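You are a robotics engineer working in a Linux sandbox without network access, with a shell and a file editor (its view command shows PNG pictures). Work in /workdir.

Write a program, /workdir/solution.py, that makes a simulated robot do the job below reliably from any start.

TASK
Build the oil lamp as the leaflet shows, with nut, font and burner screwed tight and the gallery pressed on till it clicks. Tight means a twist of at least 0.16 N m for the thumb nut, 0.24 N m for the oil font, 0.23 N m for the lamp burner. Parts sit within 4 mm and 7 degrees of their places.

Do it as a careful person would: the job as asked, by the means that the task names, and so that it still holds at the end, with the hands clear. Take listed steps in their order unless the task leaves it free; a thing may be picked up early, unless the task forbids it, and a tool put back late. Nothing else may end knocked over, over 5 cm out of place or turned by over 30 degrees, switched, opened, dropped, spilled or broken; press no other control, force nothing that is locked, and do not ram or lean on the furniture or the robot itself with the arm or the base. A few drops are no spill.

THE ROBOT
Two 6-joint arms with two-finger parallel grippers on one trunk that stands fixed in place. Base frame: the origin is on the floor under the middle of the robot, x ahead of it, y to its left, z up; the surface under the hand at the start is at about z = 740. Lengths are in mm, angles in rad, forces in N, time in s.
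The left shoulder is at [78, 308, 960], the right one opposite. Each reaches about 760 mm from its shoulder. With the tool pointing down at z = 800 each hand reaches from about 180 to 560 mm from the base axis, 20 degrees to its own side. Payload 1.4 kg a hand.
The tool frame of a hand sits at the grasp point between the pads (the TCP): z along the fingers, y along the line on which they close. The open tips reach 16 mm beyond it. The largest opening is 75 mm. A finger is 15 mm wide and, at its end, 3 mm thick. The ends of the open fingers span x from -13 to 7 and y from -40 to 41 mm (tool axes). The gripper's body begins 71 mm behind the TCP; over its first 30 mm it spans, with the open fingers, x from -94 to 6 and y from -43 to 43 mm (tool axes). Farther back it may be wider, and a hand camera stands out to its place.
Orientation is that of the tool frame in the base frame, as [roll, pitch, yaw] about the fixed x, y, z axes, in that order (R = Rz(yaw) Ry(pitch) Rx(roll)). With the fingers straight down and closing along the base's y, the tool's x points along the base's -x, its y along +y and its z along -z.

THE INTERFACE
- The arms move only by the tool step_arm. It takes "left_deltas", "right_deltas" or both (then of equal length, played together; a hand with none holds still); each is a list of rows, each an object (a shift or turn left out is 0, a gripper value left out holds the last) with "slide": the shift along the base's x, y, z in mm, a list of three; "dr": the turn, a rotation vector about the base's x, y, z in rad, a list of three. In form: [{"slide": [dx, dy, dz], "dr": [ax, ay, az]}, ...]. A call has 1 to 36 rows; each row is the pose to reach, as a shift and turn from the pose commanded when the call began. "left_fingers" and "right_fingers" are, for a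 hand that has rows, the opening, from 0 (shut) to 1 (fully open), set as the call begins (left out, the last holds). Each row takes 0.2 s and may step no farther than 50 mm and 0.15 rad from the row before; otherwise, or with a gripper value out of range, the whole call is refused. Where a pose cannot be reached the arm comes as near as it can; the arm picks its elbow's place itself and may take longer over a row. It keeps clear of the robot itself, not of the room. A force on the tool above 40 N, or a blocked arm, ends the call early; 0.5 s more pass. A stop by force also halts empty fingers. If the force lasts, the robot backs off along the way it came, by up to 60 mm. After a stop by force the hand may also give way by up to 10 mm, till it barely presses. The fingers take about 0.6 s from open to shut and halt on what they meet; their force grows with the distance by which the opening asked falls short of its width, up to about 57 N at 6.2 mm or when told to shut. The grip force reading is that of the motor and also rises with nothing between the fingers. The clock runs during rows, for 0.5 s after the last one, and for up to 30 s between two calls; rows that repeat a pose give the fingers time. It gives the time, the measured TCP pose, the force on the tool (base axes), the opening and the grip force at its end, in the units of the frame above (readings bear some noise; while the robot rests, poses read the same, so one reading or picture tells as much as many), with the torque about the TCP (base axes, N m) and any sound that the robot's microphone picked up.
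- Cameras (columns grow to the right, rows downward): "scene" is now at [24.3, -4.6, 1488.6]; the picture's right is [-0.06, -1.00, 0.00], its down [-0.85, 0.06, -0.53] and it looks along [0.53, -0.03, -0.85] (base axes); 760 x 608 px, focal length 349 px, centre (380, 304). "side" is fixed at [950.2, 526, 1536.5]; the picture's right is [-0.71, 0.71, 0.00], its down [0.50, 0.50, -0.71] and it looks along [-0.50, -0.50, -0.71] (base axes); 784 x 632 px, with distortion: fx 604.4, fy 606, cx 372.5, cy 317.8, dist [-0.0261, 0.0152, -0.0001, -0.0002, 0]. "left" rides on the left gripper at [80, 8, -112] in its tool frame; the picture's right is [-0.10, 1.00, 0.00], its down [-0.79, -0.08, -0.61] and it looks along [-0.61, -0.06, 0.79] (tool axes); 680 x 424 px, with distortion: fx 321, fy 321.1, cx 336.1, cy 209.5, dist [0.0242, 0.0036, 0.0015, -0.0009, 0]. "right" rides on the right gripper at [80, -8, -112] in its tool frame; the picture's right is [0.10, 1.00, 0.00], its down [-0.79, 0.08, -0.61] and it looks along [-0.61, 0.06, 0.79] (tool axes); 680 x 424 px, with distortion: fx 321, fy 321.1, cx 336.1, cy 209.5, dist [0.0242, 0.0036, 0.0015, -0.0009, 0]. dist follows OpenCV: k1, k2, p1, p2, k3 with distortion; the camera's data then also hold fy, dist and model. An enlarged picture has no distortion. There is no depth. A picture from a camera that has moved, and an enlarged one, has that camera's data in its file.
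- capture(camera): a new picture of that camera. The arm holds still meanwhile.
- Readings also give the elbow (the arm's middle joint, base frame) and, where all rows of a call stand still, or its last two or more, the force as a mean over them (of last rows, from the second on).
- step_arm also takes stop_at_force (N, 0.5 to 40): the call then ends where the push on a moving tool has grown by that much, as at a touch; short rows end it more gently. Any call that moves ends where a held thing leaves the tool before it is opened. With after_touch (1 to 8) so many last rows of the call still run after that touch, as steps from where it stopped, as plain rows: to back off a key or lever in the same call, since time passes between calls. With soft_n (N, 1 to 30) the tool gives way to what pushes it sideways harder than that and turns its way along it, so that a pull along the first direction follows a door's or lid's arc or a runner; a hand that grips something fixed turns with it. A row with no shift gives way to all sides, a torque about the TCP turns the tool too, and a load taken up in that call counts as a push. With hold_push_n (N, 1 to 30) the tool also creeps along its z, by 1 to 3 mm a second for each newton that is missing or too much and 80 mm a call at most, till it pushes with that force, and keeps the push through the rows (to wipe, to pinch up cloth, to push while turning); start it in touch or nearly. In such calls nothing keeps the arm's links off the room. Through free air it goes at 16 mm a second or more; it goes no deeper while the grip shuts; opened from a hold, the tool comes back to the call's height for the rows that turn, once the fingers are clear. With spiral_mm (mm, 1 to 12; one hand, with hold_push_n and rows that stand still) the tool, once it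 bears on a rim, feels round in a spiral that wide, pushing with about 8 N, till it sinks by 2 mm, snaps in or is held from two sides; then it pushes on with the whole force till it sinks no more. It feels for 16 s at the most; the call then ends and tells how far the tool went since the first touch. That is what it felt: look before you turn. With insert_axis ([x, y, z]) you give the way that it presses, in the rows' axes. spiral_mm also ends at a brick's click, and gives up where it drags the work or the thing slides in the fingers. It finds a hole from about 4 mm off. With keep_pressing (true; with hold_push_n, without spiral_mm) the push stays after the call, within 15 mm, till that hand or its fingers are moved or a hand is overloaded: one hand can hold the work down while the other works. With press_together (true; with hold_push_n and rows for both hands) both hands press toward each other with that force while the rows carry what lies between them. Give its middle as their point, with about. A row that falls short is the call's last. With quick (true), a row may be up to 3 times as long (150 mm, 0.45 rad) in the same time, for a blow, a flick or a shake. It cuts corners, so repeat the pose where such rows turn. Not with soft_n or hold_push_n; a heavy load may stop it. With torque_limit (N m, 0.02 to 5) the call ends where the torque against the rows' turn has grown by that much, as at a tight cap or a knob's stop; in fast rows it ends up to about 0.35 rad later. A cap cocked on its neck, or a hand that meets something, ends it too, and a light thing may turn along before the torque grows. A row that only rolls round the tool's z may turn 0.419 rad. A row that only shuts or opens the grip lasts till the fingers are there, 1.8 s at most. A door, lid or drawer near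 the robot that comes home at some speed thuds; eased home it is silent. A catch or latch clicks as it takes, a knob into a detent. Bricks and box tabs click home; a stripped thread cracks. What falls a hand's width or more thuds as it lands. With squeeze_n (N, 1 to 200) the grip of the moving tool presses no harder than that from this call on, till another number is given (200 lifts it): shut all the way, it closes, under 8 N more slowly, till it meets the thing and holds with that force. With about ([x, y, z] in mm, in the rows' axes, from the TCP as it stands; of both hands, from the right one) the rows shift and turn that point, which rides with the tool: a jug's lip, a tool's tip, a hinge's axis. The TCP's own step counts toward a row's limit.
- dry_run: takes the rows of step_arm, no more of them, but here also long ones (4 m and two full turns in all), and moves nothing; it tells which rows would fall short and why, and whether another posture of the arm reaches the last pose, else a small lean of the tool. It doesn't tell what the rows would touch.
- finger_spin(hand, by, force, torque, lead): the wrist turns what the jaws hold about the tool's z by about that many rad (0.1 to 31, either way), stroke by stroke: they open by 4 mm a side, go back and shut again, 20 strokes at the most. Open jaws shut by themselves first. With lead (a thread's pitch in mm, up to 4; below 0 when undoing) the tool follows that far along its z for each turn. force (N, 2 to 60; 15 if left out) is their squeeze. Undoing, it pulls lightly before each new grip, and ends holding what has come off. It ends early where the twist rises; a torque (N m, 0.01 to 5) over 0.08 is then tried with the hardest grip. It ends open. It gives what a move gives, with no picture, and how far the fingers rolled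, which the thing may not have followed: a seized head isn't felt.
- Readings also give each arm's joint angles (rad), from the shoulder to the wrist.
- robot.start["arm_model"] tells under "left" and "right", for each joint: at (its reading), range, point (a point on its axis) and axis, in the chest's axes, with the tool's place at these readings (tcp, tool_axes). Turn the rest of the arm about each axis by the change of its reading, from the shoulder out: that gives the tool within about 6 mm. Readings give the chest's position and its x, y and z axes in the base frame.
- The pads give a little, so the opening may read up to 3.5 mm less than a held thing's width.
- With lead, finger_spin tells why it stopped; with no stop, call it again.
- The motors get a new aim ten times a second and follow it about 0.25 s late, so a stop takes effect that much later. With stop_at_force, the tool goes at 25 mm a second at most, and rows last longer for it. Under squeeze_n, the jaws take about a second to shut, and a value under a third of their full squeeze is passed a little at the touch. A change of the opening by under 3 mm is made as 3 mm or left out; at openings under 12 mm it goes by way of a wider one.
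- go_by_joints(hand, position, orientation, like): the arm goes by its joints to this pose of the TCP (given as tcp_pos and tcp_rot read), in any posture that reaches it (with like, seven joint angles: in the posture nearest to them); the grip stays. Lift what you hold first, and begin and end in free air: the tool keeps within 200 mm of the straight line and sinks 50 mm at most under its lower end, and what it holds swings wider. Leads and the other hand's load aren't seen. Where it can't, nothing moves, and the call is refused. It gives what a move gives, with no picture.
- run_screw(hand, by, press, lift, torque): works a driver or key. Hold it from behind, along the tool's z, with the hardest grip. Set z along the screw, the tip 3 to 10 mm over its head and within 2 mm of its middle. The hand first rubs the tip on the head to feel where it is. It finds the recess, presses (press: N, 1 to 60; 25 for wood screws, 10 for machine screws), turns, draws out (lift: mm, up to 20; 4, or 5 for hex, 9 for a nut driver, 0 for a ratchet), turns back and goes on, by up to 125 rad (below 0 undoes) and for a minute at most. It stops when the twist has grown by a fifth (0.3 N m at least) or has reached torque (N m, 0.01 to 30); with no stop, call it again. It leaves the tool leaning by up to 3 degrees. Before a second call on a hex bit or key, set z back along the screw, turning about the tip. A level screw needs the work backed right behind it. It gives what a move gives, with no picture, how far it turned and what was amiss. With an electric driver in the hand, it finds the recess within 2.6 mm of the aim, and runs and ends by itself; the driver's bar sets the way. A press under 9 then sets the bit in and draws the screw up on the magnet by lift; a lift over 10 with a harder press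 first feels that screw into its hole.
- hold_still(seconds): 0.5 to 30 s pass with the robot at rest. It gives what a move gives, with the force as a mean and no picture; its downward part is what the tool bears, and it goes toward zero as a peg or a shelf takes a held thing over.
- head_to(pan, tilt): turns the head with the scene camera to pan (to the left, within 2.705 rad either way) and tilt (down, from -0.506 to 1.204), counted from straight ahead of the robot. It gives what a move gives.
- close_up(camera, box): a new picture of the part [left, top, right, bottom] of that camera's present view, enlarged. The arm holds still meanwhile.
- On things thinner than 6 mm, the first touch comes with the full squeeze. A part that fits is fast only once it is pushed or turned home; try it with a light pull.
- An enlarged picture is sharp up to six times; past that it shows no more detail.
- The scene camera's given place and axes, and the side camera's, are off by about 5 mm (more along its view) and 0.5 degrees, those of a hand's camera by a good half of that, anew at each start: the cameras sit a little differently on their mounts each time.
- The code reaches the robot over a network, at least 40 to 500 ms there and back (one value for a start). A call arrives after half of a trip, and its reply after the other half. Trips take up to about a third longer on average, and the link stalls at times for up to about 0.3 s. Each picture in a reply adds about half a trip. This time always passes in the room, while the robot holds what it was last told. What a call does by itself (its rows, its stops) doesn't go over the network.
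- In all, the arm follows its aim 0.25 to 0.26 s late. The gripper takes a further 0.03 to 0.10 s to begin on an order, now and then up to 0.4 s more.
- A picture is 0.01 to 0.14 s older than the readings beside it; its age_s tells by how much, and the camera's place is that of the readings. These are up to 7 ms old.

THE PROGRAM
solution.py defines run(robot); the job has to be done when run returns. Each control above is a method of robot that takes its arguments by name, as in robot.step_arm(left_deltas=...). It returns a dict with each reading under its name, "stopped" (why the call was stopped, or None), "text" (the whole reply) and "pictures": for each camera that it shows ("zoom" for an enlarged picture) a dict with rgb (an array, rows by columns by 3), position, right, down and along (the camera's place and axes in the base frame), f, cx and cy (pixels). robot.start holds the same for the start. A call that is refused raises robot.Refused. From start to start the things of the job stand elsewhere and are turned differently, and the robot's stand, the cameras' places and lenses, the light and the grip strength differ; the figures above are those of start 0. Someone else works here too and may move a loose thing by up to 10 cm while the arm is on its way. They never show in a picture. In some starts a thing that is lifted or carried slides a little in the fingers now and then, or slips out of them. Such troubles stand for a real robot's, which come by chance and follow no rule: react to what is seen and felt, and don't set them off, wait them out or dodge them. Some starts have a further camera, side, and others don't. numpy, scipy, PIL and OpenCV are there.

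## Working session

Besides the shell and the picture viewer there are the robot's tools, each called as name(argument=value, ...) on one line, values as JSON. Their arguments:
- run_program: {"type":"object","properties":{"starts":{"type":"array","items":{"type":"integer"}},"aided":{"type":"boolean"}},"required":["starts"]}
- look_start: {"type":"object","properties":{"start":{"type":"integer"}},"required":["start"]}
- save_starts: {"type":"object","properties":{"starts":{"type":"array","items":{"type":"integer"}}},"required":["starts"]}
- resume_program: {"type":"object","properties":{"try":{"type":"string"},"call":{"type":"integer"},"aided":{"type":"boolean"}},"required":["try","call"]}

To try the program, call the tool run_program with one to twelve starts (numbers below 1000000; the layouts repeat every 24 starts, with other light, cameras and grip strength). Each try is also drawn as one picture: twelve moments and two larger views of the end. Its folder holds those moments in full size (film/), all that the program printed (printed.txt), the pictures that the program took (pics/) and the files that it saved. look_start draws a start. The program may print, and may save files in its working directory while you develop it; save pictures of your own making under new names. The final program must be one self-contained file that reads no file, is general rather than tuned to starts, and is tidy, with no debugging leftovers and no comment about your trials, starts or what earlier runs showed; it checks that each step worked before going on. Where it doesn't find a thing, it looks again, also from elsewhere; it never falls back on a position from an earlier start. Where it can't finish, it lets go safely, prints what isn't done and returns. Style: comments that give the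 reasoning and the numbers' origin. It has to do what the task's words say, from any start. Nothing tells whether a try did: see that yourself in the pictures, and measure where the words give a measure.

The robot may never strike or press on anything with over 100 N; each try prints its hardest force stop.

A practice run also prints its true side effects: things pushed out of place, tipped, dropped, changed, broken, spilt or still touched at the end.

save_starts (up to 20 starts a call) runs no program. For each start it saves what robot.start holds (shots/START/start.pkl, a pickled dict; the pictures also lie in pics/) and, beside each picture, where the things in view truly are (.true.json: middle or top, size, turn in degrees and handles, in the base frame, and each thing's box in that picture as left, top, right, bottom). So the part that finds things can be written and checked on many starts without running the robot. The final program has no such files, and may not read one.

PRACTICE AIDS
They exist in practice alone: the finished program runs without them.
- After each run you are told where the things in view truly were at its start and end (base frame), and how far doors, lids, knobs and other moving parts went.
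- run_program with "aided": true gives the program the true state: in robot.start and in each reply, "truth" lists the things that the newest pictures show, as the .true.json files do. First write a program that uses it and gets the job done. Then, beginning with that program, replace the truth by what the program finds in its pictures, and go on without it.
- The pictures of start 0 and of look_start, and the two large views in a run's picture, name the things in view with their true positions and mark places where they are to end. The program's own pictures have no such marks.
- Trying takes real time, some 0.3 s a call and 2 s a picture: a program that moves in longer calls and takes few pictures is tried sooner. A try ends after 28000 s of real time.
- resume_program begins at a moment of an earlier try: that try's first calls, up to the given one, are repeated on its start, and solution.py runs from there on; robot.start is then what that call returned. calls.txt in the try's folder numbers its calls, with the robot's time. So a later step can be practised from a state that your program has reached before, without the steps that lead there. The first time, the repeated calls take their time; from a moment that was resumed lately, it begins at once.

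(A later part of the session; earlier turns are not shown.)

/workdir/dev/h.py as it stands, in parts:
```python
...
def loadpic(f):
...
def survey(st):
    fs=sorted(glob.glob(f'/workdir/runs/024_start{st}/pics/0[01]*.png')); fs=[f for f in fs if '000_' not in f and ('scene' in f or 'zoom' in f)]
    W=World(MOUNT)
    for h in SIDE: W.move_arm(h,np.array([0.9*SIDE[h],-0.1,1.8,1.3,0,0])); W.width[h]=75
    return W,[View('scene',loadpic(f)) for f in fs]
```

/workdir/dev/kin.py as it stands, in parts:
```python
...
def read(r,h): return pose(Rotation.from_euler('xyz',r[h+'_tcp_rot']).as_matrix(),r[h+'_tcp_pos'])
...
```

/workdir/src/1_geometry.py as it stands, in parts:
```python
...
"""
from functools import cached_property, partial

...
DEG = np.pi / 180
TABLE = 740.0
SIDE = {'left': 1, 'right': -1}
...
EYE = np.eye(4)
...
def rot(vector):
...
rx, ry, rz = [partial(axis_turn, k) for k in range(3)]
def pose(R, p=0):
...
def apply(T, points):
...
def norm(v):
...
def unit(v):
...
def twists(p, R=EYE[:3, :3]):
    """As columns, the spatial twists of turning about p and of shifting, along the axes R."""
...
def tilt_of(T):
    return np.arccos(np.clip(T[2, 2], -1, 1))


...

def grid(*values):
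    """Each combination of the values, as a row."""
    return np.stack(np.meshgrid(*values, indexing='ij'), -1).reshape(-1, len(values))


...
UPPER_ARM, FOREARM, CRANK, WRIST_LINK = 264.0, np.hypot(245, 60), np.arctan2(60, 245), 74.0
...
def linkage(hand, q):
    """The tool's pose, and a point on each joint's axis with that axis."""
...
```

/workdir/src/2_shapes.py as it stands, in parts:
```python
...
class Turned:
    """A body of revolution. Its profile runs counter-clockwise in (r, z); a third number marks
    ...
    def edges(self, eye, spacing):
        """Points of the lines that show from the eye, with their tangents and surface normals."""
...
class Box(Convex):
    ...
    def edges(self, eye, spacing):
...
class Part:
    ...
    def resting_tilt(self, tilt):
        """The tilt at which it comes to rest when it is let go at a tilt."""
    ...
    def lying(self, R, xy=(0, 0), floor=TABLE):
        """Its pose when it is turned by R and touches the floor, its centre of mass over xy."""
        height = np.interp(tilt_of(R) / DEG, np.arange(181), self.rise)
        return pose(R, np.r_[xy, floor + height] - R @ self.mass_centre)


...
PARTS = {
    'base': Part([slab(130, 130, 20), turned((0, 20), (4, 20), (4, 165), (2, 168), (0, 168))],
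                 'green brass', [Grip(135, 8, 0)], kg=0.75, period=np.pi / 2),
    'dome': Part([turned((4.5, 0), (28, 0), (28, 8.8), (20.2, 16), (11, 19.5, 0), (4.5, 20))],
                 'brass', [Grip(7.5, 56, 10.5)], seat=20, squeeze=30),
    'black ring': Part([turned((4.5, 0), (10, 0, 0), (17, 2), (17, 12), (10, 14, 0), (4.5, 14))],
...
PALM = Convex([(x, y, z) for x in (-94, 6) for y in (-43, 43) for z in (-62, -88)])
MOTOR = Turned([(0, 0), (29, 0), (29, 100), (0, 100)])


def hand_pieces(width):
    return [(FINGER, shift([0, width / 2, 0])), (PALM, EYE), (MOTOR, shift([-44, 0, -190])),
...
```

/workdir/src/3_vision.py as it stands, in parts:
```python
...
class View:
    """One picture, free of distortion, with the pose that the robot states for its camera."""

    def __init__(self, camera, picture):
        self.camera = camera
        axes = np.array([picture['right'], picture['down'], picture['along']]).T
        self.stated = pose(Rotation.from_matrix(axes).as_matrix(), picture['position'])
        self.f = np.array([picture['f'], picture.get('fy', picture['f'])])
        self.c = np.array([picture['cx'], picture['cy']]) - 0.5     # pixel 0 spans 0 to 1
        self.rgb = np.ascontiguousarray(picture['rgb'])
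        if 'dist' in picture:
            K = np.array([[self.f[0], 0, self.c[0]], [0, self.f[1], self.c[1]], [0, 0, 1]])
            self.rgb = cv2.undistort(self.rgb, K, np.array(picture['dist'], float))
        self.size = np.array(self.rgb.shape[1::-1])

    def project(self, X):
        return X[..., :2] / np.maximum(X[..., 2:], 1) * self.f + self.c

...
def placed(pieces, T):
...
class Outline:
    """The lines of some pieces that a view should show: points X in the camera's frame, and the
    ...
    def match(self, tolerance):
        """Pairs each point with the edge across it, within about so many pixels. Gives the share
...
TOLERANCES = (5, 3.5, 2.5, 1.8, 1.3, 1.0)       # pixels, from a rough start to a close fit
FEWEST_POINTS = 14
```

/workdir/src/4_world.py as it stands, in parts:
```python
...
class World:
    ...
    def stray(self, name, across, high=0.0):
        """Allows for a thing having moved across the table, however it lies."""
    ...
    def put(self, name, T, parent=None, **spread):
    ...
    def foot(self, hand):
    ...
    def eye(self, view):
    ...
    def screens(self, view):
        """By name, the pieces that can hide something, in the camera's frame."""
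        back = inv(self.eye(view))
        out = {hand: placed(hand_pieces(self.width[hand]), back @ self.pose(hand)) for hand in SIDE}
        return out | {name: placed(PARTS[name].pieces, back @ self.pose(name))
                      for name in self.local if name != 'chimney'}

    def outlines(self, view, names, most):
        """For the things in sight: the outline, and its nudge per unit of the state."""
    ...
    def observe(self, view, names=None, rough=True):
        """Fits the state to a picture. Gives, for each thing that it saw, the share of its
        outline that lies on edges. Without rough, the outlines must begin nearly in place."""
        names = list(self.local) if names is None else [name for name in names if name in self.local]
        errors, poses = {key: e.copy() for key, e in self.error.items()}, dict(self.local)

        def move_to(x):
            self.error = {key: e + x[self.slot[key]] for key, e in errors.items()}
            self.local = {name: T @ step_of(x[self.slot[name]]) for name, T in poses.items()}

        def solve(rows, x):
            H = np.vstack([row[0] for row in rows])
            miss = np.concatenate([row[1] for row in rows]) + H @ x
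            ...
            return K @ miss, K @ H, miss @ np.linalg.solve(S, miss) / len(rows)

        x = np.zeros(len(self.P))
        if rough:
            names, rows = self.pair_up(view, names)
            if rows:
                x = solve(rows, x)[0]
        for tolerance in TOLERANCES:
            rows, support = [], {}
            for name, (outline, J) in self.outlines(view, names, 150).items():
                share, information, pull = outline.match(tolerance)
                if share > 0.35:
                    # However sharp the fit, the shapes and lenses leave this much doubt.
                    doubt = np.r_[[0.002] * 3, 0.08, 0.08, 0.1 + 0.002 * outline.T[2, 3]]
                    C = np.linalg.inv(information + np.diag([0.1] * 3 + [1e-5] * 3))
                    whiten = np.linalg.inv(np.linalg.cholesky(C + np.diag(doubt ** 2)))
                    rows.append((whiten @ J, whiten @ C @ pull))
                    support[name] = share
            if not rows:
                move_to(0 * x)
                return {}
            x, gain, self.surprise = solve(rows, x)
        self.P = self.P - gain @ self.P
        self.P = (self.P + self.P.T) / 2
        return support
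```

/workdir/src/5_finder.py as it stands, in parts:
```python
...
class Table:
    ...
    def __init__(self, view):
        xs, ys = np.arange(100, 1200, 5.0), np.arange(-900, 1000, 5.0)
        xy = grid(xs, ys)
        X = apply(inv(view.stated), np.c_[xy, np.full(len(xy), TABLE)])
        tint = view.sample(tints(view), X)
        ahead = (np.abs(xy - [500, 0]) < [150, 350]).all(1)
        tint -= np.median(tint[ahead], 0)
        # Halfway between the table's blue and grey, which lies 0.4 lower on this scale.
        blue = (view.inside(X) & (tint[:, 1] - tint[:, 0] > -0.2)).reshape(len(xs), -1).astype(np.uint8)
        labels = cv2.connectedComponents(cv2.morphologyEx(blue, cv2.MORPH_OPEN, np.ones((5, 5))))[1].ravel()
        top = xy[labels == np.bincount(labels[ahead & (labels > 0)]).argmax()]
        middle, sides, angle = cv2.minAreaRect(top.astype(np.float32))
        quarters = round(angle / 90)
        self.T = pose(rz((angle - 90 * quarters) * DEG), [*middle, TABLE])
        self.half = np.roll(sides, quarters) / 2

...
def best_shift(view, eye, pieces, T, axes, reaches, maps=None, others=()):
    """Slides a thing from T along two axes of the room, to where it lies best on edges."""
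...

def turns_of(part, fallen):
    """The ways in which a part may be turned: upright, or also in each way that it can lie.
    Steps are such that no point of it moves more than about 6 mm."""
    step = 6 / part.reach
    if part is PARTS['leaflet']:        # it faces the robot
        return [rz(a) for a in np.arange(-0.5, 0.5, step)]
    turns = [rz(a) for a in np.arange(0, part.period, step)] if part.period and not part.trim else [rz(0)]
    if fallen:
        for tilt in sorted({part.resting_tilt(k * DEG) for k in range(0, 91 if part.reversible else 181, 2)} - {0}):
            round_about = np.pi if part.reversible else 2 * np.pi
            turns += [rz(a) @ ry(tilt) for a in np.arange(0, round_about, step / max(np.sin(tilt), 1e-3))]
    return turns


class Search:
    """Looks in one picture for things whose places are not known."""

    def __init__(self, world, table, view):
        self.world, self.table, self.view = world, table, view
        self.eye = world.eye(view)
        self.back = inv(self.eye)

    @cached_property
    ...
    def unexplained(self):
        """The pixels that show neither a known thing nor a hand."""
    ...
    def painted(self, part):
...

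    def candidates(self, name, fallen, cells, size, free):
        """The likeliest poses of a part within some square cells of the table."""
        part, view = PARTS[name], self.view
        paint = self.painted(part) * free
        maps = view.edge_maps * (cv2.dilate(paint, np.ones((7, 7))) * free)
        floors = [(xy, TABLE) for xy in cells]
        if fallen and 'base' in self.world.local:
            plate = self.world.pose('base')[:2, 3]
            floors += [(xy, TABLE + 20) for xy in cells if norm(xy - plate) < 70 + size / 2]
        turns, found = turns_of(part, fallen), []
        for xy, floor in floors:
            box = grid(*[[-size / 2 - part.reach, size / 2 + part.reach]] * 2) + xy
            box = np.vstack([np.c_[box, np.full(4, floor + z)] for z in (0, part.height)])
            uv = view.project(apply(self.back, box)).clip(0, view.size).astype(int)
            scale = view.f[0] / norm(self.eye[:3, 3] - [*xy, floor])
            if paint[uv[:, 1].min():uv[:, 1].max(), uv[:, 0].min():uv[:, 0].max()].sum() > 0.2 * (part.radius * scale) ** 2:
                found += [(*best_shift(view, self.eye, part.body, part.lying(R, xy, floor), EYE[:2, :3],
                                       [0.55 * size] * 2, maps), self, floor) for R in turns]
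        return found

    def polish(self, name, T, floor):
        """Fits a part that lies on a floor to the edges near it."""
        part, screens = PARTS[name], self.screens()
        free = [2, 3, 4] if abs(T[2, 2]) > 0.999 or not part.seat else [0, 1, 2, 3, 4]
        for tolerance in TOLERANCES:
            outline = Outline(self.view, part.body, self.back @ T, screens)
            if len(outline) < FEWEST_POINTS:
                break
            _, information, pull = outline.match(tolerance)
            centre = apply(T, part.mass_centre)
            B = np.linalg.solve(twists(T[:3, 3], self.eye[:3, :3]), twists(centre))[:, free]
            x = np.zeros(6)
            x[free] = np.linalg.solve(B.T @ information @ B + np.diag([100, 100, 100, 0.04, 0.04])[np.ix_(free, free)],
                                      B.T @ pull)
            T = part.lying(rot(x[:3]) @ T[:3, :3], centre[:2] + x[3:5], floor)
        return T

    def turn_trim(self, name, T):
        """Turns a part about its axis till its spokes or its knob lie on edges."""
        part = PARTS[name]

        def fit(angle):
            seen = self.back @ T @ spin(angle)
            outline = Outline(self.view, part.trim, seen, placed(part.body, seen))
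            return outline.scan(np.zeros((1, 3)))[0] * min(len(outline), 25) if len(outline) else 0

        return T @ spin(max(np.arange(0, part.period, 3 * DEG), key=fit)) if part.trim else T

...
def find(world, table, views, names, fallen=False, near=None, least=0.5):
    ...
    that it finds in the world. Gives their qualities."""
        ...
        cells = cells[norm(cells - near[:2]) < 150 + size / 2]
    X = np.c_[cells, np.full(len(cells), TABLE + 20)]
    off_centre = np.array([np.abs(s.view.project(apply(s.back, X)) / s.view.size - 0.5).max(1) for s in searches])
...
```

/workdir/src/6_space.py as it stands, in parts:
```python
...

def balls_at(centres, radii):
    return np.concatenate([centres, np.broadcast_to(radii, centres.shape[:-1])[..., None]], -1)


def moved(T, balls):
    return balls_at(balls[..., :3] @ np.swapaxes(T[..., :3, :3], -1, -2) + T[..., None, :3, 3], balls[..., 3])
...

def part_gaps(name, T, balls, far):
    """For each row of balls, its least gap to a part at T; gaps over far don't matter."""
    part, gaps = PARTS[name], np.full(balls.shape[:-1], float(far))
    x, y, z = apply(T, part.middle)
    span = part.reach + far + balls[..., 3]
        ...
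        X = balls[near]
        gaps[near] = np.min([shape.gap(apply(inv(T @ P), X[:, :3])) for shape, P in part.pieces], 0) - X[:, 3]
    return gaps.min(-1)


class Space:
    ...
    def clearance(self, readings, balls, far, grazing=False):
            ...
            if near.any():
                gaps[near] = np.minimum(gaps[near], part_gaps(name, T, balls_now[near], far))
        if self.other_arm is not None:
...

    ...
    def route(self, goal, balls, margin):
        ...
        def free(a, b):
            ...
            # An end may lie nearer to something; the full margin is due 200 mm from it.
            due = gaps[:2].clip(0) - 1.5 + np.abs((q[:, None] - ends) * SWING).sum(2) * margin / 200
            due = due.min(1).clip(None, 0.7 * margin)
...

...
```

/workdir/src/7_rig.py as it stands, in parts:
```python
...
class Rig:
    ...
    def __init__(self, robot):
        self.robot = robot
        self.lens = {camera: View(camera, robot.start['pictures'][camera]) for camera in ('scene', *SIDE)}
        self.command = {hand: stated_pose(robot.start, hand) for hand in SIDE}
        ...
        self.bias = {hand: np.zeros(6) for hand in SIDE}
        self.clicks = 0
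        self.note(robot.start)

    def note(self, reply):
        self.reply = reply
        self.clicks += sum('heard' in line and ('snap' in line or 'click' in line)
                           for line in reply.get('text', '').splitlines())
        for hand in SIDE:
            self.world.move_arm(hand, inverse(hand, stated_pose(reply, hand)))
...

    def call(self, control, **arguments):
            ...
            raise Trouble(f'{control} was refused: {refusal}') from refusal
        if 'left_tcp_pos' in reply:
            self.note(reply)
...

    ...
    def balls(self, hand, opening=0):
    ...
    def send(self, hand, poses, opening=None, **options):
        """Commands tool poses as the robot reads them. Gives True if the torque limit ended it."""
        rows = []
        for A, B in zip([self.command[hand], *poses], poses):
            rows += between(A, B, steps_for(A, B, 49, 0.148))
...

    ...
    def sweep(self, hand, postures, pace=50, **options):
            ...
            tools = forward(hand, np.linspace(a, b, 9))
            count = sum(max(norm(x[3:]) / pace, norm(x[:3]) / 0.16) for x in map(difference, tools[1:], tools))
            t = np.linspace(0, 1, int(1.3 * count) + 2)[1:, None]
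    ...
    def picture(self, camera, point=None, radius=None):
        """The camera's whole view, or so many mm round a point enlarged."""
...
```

```bash
cd /workdir; python - <<'E'
import re
def sub(f,a,b,n=1):
    s=open(f).read(); assert s.count(a)>=1,(f,a); s=s.replace(a,b); open(f,'w').write(s)
g='src/1_geometry.py'
sub(g,"from functools import","from copy import deepcopy\nfrom functools import")
sub(g,"return np.arccos(np.clip(T[2, 2], -1, 1))","return np.arccos(np.clip(T[..., 2, 2], -1, 1))")
sub(g,'''def grid(*values):''','''def joined(rows, last):
    """The rows with one more column."""
    shape = np.broadcast_shapes(np.shape(rows)[:-1], np.shape(last))
    return np.concatenate([np.broadcast_to(rows, shape + np.shape(rows)[-1:]),
                           np.broadcast_to(last, shape)[..., None]], -1)


def grid(*values):''')
f='src/2_shapes.py'
sub(f,"np.r_[xy, floor + height] - R @ self.mass_centre","joined(xy, floor + height) - R @ self.mass_centre")
sub(f,'''MOTOR = Turned([(0, 0), (29, 0), (29, 100), (0, 100)])
''','''MOTOR = Turned([(0, 0), (29, 0), (29, 100), (0, 100)])
LINKS = [Turned([(0, -20), (40, -20), (40, length + 20), (0, length + 20)])
         for length in (UPPER_ARM, FOREARM, WRIST_LINK)]
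''')
s=open(f).read().rstrip('\n')+'''


def arm_pieces(hand, q):
    _, joints, axes = linkage(hand, q)
    runs = unit(joints[2:5] - joints[1:4])
    return [(link, pose(np.c_[np.cross(axes[1], run), axes[1], run], start))
            for link, run, start in zip(LINKS, runs, joints[1:])]


'''
open(f,'w').write(s)
f='src/3_vision.py'
s=open(f).read(); a=s.index("    def __init__(self, camera, picture):"); b=s.index("    def project(self, X):")
s=s[:a]+'''    def __init__(self, camera, stated, f, c, rgb):
        self.camera, self.stated, self.f, self.c, self.rgb = camera, stated, f, c, rgb
        self.size = np.array(rgb.shape[1::-1])
        self.smaller = {}

    @classmethod
    def of(cls, camera, picture):
        axes = np.array([picture['right'], picture['down'], picture['along']]).T
        f = np.array([picture['f'], picture.get('fy', picture['f'])])
        c = np.array([picture['cx'], picture['cy']]) - 0.5      # pixel 0 spans 0 to 1
        rgb = np.ascontiguousarray(picture['rgb'])
        if 'dist' in picture:
            rgb = cv2.undistort(rgb, np.array([[f[0], 0, c[0]], [0, f[1], c[1]], [0, 0, 1]]),
                                np.array(picture['dist'], float))
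        return cls(camera, pose(Rotation.from_matrix(axes).as_matrix(), picture['position']), f, c, rgb)

    def coarse(self, part, depth):
        """A copy in which a part that far off reaches about 28 pixels from its middle. Then a
        search may turn it in steps of TURN_STEP, whatever its size."""
        level = round(np.log(part.reach * self.f[0] / max(depth, 60) / 28) / np.log(1.5))
        if level > 0 and level not in self.smaller:
            size = (self.size / 1.5 ** level).astype(int)
            scale = size / self.size
            self.smaller[level] = View(self.camera, self.stated, self.f * scale, (self.c + 0.5) * scale - 0.5,
                                       cv2.resize(self.rgb, size.tolist(), interpolation=cv2.INTER_AREA))
        return self.smaller.get(level, self)

'''+s[b:]
s=s.replace("FEWEST_POINTS = 14\n","FEWEST_POINTS = 14\nTURN_STEP = 0.13\n")
open(f,'w').write(s)
f='src/4_world.py'
sub(f,'''        out = {hand: placed(hand_pieces(self.width[hand]), back @ self.pose(hand)) for hand in SIDE}
''','''        out = {hand: placed(hand_pieces(self.width[hand]), back @ self.pose(hand))
               + placed(arm_pieces(hand, self.q[hand]), back @ self.foot(hand)) for hand in SIDE}
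''')
sub(f,'''        """Fits the state to a picture. Gives, for each thing that it saw, the share of its
        outline that lies on edges. Without rough, the outlines must begin nearly in place."""
        names = list(self.local) if names is None else [name for name in names if name in self.local]
''','''        """Fits the state to a picture. Gives, for each thing that it should show, the share of
        the outline that lies on edges. Without rough, the outlines must begin nearly in place."""
        asked = names = list(self.local) if names is None else names
''')
sub(f,'''            rows, support = [], {}
''','''            rows = []
''')
sub(f,'''                    support[name] = share
            if not rows:
                move_to(0 * x)
                return {}
            x, gain, self.surprise = solve(rows, x)
        self.P = self.P - gain @ self.P
        self.P = (self.P + self.P.T) / 2
        return support
''','''            if not rows:
                move_to(0 * x)
                break
            x, gain, self.surprise = solve(rows, x)
        else:
            self.P = self.P - gain @ self.P
            self.P = (self.P + self.P.T) / 2
        return {name: outline.match(1.3)[0] for name, (outline, _) in self.outlines(view, asked, 150).items()}
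''')
f='src/6_space.py'
sub(f,'''def balls_at(centres, radii):
    return np.concatenate([centres, np.broadcast_to(radii, centres.shape[:-1])[..., None]], -1)


''','')
sub(f,"balls_at(","joined(")
sub(f,"due = gaps[:2].clip(0) - 1.5","due = gaps[:2] - 1.5")
sub(f,'''def part_gaps(name, T, balls, far):
    """For each row of balls, its least gap to a part at T; gaps over far don't matter."""
    part, gaps = PARTS[name], np.full(balls.shape[:-1], float(far))
''','''def part_gaps(part, T, balls, far, pieces=None):
    """For each row of balls, its least gap to a part at T; gaps over far don't matter."""
    pieces, gaps = pieces or part.pieces, np.full(balls.shape[:-1], float(far))
''')
sub(f,"for shape, P in part.pieces], 0)","for shape, P in pieces], 0)")
sub(f,"part_gaps(name, T, balls_now[near], far)","part_gaps(PARTS[name], T, balls_now[near], far)")
f='src/7_rig.py'
sub(f,"View(camera,","View.of(camera,")
sub(f,"/ 0.16) for x","/ 0.15) for x")
sub(f,'''        self.clicks += sum('heard' in line and ('snap' in line or 'click' in line)
                           for line in reply.get('text', '').splitlines())
''','')
sub(f,'''        if 'left_tcp_pos' in reply:''','''        self.clicked |= any('heard' in line and ('snap' in line or 'click' in line)
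                            for line in reply.get('text', '').splitlines())
        if 'left_tcp_pos' in reply:''')
sub(f,"self.clicks = 0","self.clicked = False")

f='src/5_finder.py'
s=open(f).read()
a=s.index("def turns_of(part, fallen):"); b=s.index("class Search:")
s=s[:a]+'''def turns_of(part, fallen):
    """The ways in which a part may be turned: upright, or also in each way that it can lie."""
    if part is PARTS['leaflet']:        # it faces the robot
        return list(rz(np.arange(-0.5, 0.5, TURN_STEP / 2)))
    turns = list(rz(np.arange(0, part.period, TURN_STEP))) if part.period and not part.trim else [rz(0)]
    if fallen and part.seat:
        for tilt in sorted({part.resting_tilt(k * DEG) for k in range(0, 91 if part.reversible else 181, 2)} - {0}):
            round_about = np.pi if part.reversible else 2 * np.pi
            turns += list(rz(np.arange(0, round_about, TURN_STEP / max(np.sin(tilt), 1e-3))) @ ry(tilt))
    return turns


'''+s[b:]
a=s.index("    def candidates(self"); b=s.index("    def turn_trim(")
s=s[:a]+'''    def candidates(self, name, fallen, cells, size, free):
        """The likeliest poses of a part within some square cells of the table."""
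        part = PARTS[name]
        view = self.view.coarse(part, np.median(apply(self.back, joined(cells, TABLE))[:, 2]))
        paint, free = [cv2.resize(mask, view.size.tolist(), interpolation=cv2.INTER_NEAREST)
                       for mask in (self.painted(part) * free, free)]
        maps = view.edge_maps * (cv2.dilate(paint, np.ones((7, 7))) * free)
        floors = [(xy, TABLE) for xy in cells]
        if fallen and 'base' in self.world.local:
            plate = self.world.pose('base')[:2, 3]
            floors += [(xy, TABLE + 20) for xy in cells if norm(xy - plate) < 70 + size / 2]
        turns, found = turns_of(part, fallen), []
        for xy, floor in floors:
            span = np.array([-1, 1]) * (size / 2 + part.reach)
            box = grid(xy[0] + span, xy[1] + span, [floor, floor + part.height])
            uv = view.project(apply(self.back, box)).clip(0, view.size).astype(int)
            (left, top), (right, bottom) = uv.min(0), uv.max(0)
            scale = view.f[0] / norm(self.eye[:3, 3] - [*xy, floor])
            if paint[top:bottom, left:right].sum() > 0.2 * (part.radius * scale) ** 2:
                found += [(*best_shift(view, self.eye, part.body, part.lying(R, xy, floor), EYE[:2, :3],
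                                       [0.55 * size] * 2, maps), self, floor) for R in turns]
        return found

    def polish(self, name, T, floor):
        """Fits a part that lies on a floor to the edges near it."""
        part, screens = PARTS[name], self.screens()
        free = [2, 3, 4] if abs(T[2, 2]) > 0.999 else [0, 1, 2, 3, 4]
        coarse = self.view.coarse(part, (self.back @ T)[2, 3])
        for view, tolerance in [(coarse, 2.5), (coarse, 1.5)] + [(self.view, t) for t in TOLERANCES[1:]]:
            outline = Outline(view, part.body, self.back @ T, screens)
            if len(outline) < FEWEST_POINTS:
                break
            _, information, pull = outline.match(tolerance)
            centre = apply(T, part.mass_centre)
            B = np.linalg.solve(twists(T[:3, 3], self.eye[:3, :3]), twists(centre))[:, free]
            damping = np.diag(np.array([100, 100, 100, 0.04, 0.04])[free])      # 0.1 rad and 5 mm a step
            x = np.zeros(6)
            x[free] = np.linalg.solve(B.T @ information @ B + damping, B.T @ pull)
            T = part.lying(rot(x[:3]) @ T[:3, :3], centre[:2] + x[3:5], floor)
        return T

'''+s[b:]
a=s.index("    X = np.c_[cells, np.full(len(cells), TABLE + 20)]")
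s=s[:a]+'''    X = joined(cells, TABLE + 20)
    off_centre = np.array([np.abs(s.view.project(apply(s.back, X)) / s.view.size - 0.5).max(1) for s in searches])
    shares = [cells[(off_centre.argmin(0) == k) & (off_centre[k] < 0.5)] for k in range(len(searches))]
    found = {}
    # A small outline can fit a detail of a large thing, so large things have the first claim.
    for small in (False, True):
        masks, shortlist = [search.unexplained() for search in searches], []
        for name in [name for name in names if (PARTS[name].reach < 20) == small]:
            rough = [candidate for search, share, mask in zip(searches, shares, masks) if len(share)
                     for candidate in search.candidates(name, fallen, share, size, mask)]
            kept = []
            for score, T, search, floor in sorted(rough, key=lambda candidate: -candidate[0]):
                if score < 0.15 or len(kept) == (12 if fallen else 4):
                    break
                if all(norm(T[:3, 3] - U[:3, 3]) > 10 or T[:3, 2] @ U[:3, 2] < 0.9 for U in kept):
                    kept.append(T)
                    T = search.polish(name, T, floor)
                    shortlist.append((search.quality(name, T), name, T, search))
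        shortlist.sort(key=lambda entry: -entry[0] * PARTS[entry[1]].reach ** 0.3)
        for quality, name, T, search in shortlist:
            if name not in found and quality > least and search.quality(name, T) > least:
                found[name] = quality, search
                flat = abs(T[2, 2]) > 0.999
                world.put(name, search.turn_trim(name, T), turn=0.1, tilt=0 if flat else 0.1)
                world.stray(name, 15, 0.2 if flat else 2)
    for search in searches:
        world.observe(search.view, [name for name in found if found[name][1] is search])
    return {name: quality for name, (quality, _) in found.items()}


'''
s=s.replace("np.c_[xy, np.full(len(xy), TABLE)]","joined(xy, TABLE)")
open(f,'w').write(s)
sub('dev/h.py',"View('scene',loadpic(f))","View.of('scene',loadpic(f))")
E
./build.sh; cd dev; (python e23.py 24 25 26 27 28 29 & python e23.py 30 31 32 33 34 35; wait)
```

```text
24 9s missing [] low {} WRONG {} yaw [0, 1, 4] [-6.78  3.33] [2.9  2.43] [ 0.19 -0.21  0.  ] [-4.96 -3.35  2.79]
25 9s missing [] low {} WRONG {} yaw [-1, 0, 0] [-4.   -2.71] [1.46 2.09] [ 0.05 -0.33 -0.01] [-6.2  -2.88  4.64]
26 8s missing [] low {} WRONG {} yaw [1, 0, 3] [-2.55  7.35] [1.79 2.5 ] [-0.46 -0.5   0.05] [-7.24 -0.32  4.1 ]
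27 8s missing [] low {'base': 0.72, 'chimney': 0.26} WRONG {'chimney': array([-153.21, -610.21])} yaw [0, 0, 2] [-11.14 -40.75] [ 36.71 147.05] [ 0.54  0.16 -0.08] [-2.98 -5.45  5.08]
28 8s missing [] low {'base': 0.74} WRONG {} yaw [0, 0, 1] [-2.03  3.17] [2.45 2.03] [0.09 0.35 0.06] [ 0.96 -1.58 -2.04]
29 9s missing [] low {'base': 0.73, 'chimney': 0.37} WRONG {'chimney': array([ -26.54, -463.11])} yaw [0, 0, 1] [ -0.9  -30.56] [  6.85 111.7 ] [ 0.27 -0.15 -0.03] [-3.52 -3.42  0.88]
30 9s missing [] low {} WRONG {} yaw [0, -1, 14] [ 1.56 -1.48] [2.21 1.73] [ 0.76  0.09 -0.06] [-2.23 -5.94 -3.71]
31 9s missing [] low {} WRONG {} yaw [0, -1, -4] [-9.17  1.07] [1.35 2.33] [-0.5  -0.31  0.06] [-6.85 -0.72  6.2 ]
32 9s missing [] low {'base': 0.63} WRONG {} yaw [0, 0, -4] [-4.23 -1.73] [1.22 2.64] [ 0.12 -0.3   0.03] [-5.47 -2.56 -4.24]
33 9s missing [] low {'chimney': 0.38} WRONG {'chimney': array([  64.46, -337.82])} yaw [0, 0, 1] [  1.04 -20.64] [16.42 81.92] [ 0.25 -0.48 -0.05] [-8.75 -4.01  2.34]
34 8s missing [] low {} WRONG {} yaw [-1, 0, 2] [ 2.72 -0.06] [2.87 2.1 ] [0.05 0.1  0.04] [-1.8  -3.04 -0.44]
35 8s missing [] low {'chimney': 0.44} WRONG {'chimney': array([ -34.84, -186.56])} yaw [1, 0, 0] [-2.23 -7.68] [ 8.73 46.22] [0.06 0.23 0.  ] [-0.45 -2.27  2.71]
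```

```bash
cd /workdir && ls -la . src dev && cat build.sh && wc -l src/*.py
```

```text
.:
total 120
drwxr-xr-x  8 agent agent  4096 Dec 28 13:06 .
drwxr-xr-x 22 root  root   4096 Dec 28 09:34 ..
-rwxr-xr-x  1 agent agent    53 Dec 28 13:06 build.sh
drwxr-xr-x  3 agent agent  4096 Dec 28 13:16 dev
-rw-r--r--  1 agent agent 73663 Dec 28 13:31 lamp.py
drwxr-xr-x  2 agent agent  4096 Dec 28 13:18 pics
drwxr-xr-x 45 agent agent  4096 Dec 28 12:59 runs
drwxr-xr-x 14 agent agent  4096 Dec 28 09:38 shots
-rw-r--r--  1 agent agent   764 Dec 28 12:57 solution.py
drwxr-xr-x  2 agent agent  4096 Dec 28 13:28 src
drwxr-xr-x  3 agent agent  4096 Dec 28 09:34 start0

dev:
total 70764
drwxr-xr-x 3 agent agent     4096 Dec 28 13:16 .
drwxr-xr-x 8 agent agent     4096 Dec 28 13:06 ..
drwxr-xr-x 2 agent agent     4096 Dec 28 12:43 __pycache__
-rw-r--r-- 1 agent agent     7489 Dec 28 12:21 act.py
-rw-r--r-- 1 agent agent   574932 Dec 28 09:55 cal1.pkl
-rw-r--r-- 1 agent agent 71667746 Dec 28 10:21 close.pkl
-rw-r--r-- 1 agent agent     1972 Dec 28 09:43 e0.py
-rw-r--r-- 1 agent agent      824 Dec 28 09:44 e1.py
-rw-r--r-- 1 agent agent      795 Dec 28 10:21 e10.py
-rw-r--r-- 1 agent agent      790 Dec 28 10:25 e11.py
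-rw-r--r-- 1 agent agent      484 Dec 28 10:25 e12.py
-rw-r--r-- 1 agent agent     1114 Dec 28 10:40 e13.py
-rw-r--r-- 1 agent agent      467 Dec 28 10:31 e14.py
-rw-r--r-- 1 agent agent      484 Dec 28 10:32 e15.py
-rw-r--r-- 1 agent agent     1141 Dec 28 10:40 e16.py
-rw-r--r-- 1 agent agent      778 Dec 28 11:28 e17.py
-rw-r--r-- 1 agent agent      872 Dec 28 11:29 e18.py
-rw-r--r-- 1 agent agent      887 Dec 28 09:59 e2.py
-rw-r--r-- 1 agent agent      761 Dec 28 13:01 e20.py
-rw-r--r-- 1 agent agent      906 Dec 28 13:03 e21.py
-rw-r--r-- 1 agent agent     1809 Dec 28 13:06 e22.py
-rw-r--r-- 1 agent agent      856 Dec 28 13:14 e23.py
-rw-r--r-- 1 agent agent      418 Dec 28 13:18 e24.py
-rw-r--r-- 1 agent agent     1744 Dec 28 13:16 e25.py
-rw-r--r-- 1 agent agent      645 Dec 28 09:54 e3.py
-rw-r--r-- 1 agent agent     1052 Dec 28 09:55 e4.py
-rw-r--r-- 1 agent agent     2053 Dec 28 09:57 e5.py
-rw-r--r-- 1 agent agent      958 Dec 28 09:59 e6.py
-rw-r--r-- 1 agent agent     1968 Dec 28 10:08 e7.py
-rw-r--r-- 1 agent agent      715 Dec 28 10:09 e8.py
-rw-r--r-- 1 agent agent      511 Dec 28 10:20 e9.py
-rw-r--r-- 1 agent agent     4260 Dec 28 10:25 fit.py
-rw-r--r-- 1 agent agent     2191 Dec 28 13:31 h.py
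-rw-r--r-- 1 agent agent    12602 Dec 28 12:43 job.py
-rw-r--r-- 1 agent agent     3141 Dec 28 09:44 kin.py
-rw-r--r-- 1 agent agent     5761 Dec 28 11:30 parts.py
-rw-r--r-- 1 agent agent     6982 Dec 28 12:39 plan.py
-rw-r--r-- 1 agent agent     1028 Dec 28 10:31 plot.py
-rw-r--r-- 1 agent agent     4602 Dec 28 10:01 rig.py
-rw-r--r-- 1 agent agent      454 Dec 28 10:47 sv.py
-rw-r--r-- 1 agent agent     8423 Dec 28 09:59 vis.py
-rw-r--r-- 1 agent agent     9730 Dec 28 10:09 world.py

src:
total 92
drwxr-xr-x 2 agent agent  4096 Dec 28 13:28 .
drwxr-xr-x 8 agent agent  4096 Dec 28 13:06 ..
-rw-r--r-- 1 agent agent  7197 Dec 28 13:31 1_geometry.py
-rw-r--r-- 1 agent agent 15824 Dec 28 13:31 2_shapes.py
-rw-r--r-- 1 agent agent  7441 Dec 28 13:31 3_vision.py
-rw-r--r-- 1 agent agent 12817 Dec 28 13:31 4_world.py
-rw-r--r-- 1 agent agent 11601 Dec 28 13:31 5_finder.py
-rw-r--r-- 1 agent agent  9598 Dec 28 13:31 6_space.py
-rw-r--r-- 1 agent agent  9185 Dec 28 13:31 7_rig.py
#!/bin/bash
cd /workdir; cat src/[0-9]*.py > lamp.py
  224 src/1_geometry.py
  294 src/2_shapes.py
  151 src/3_vision.py
  251 src/4_world.py
  213 src/5_finder.py
  177 src/6_space.py
  186 src/7_rig.py
 1496 total
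```

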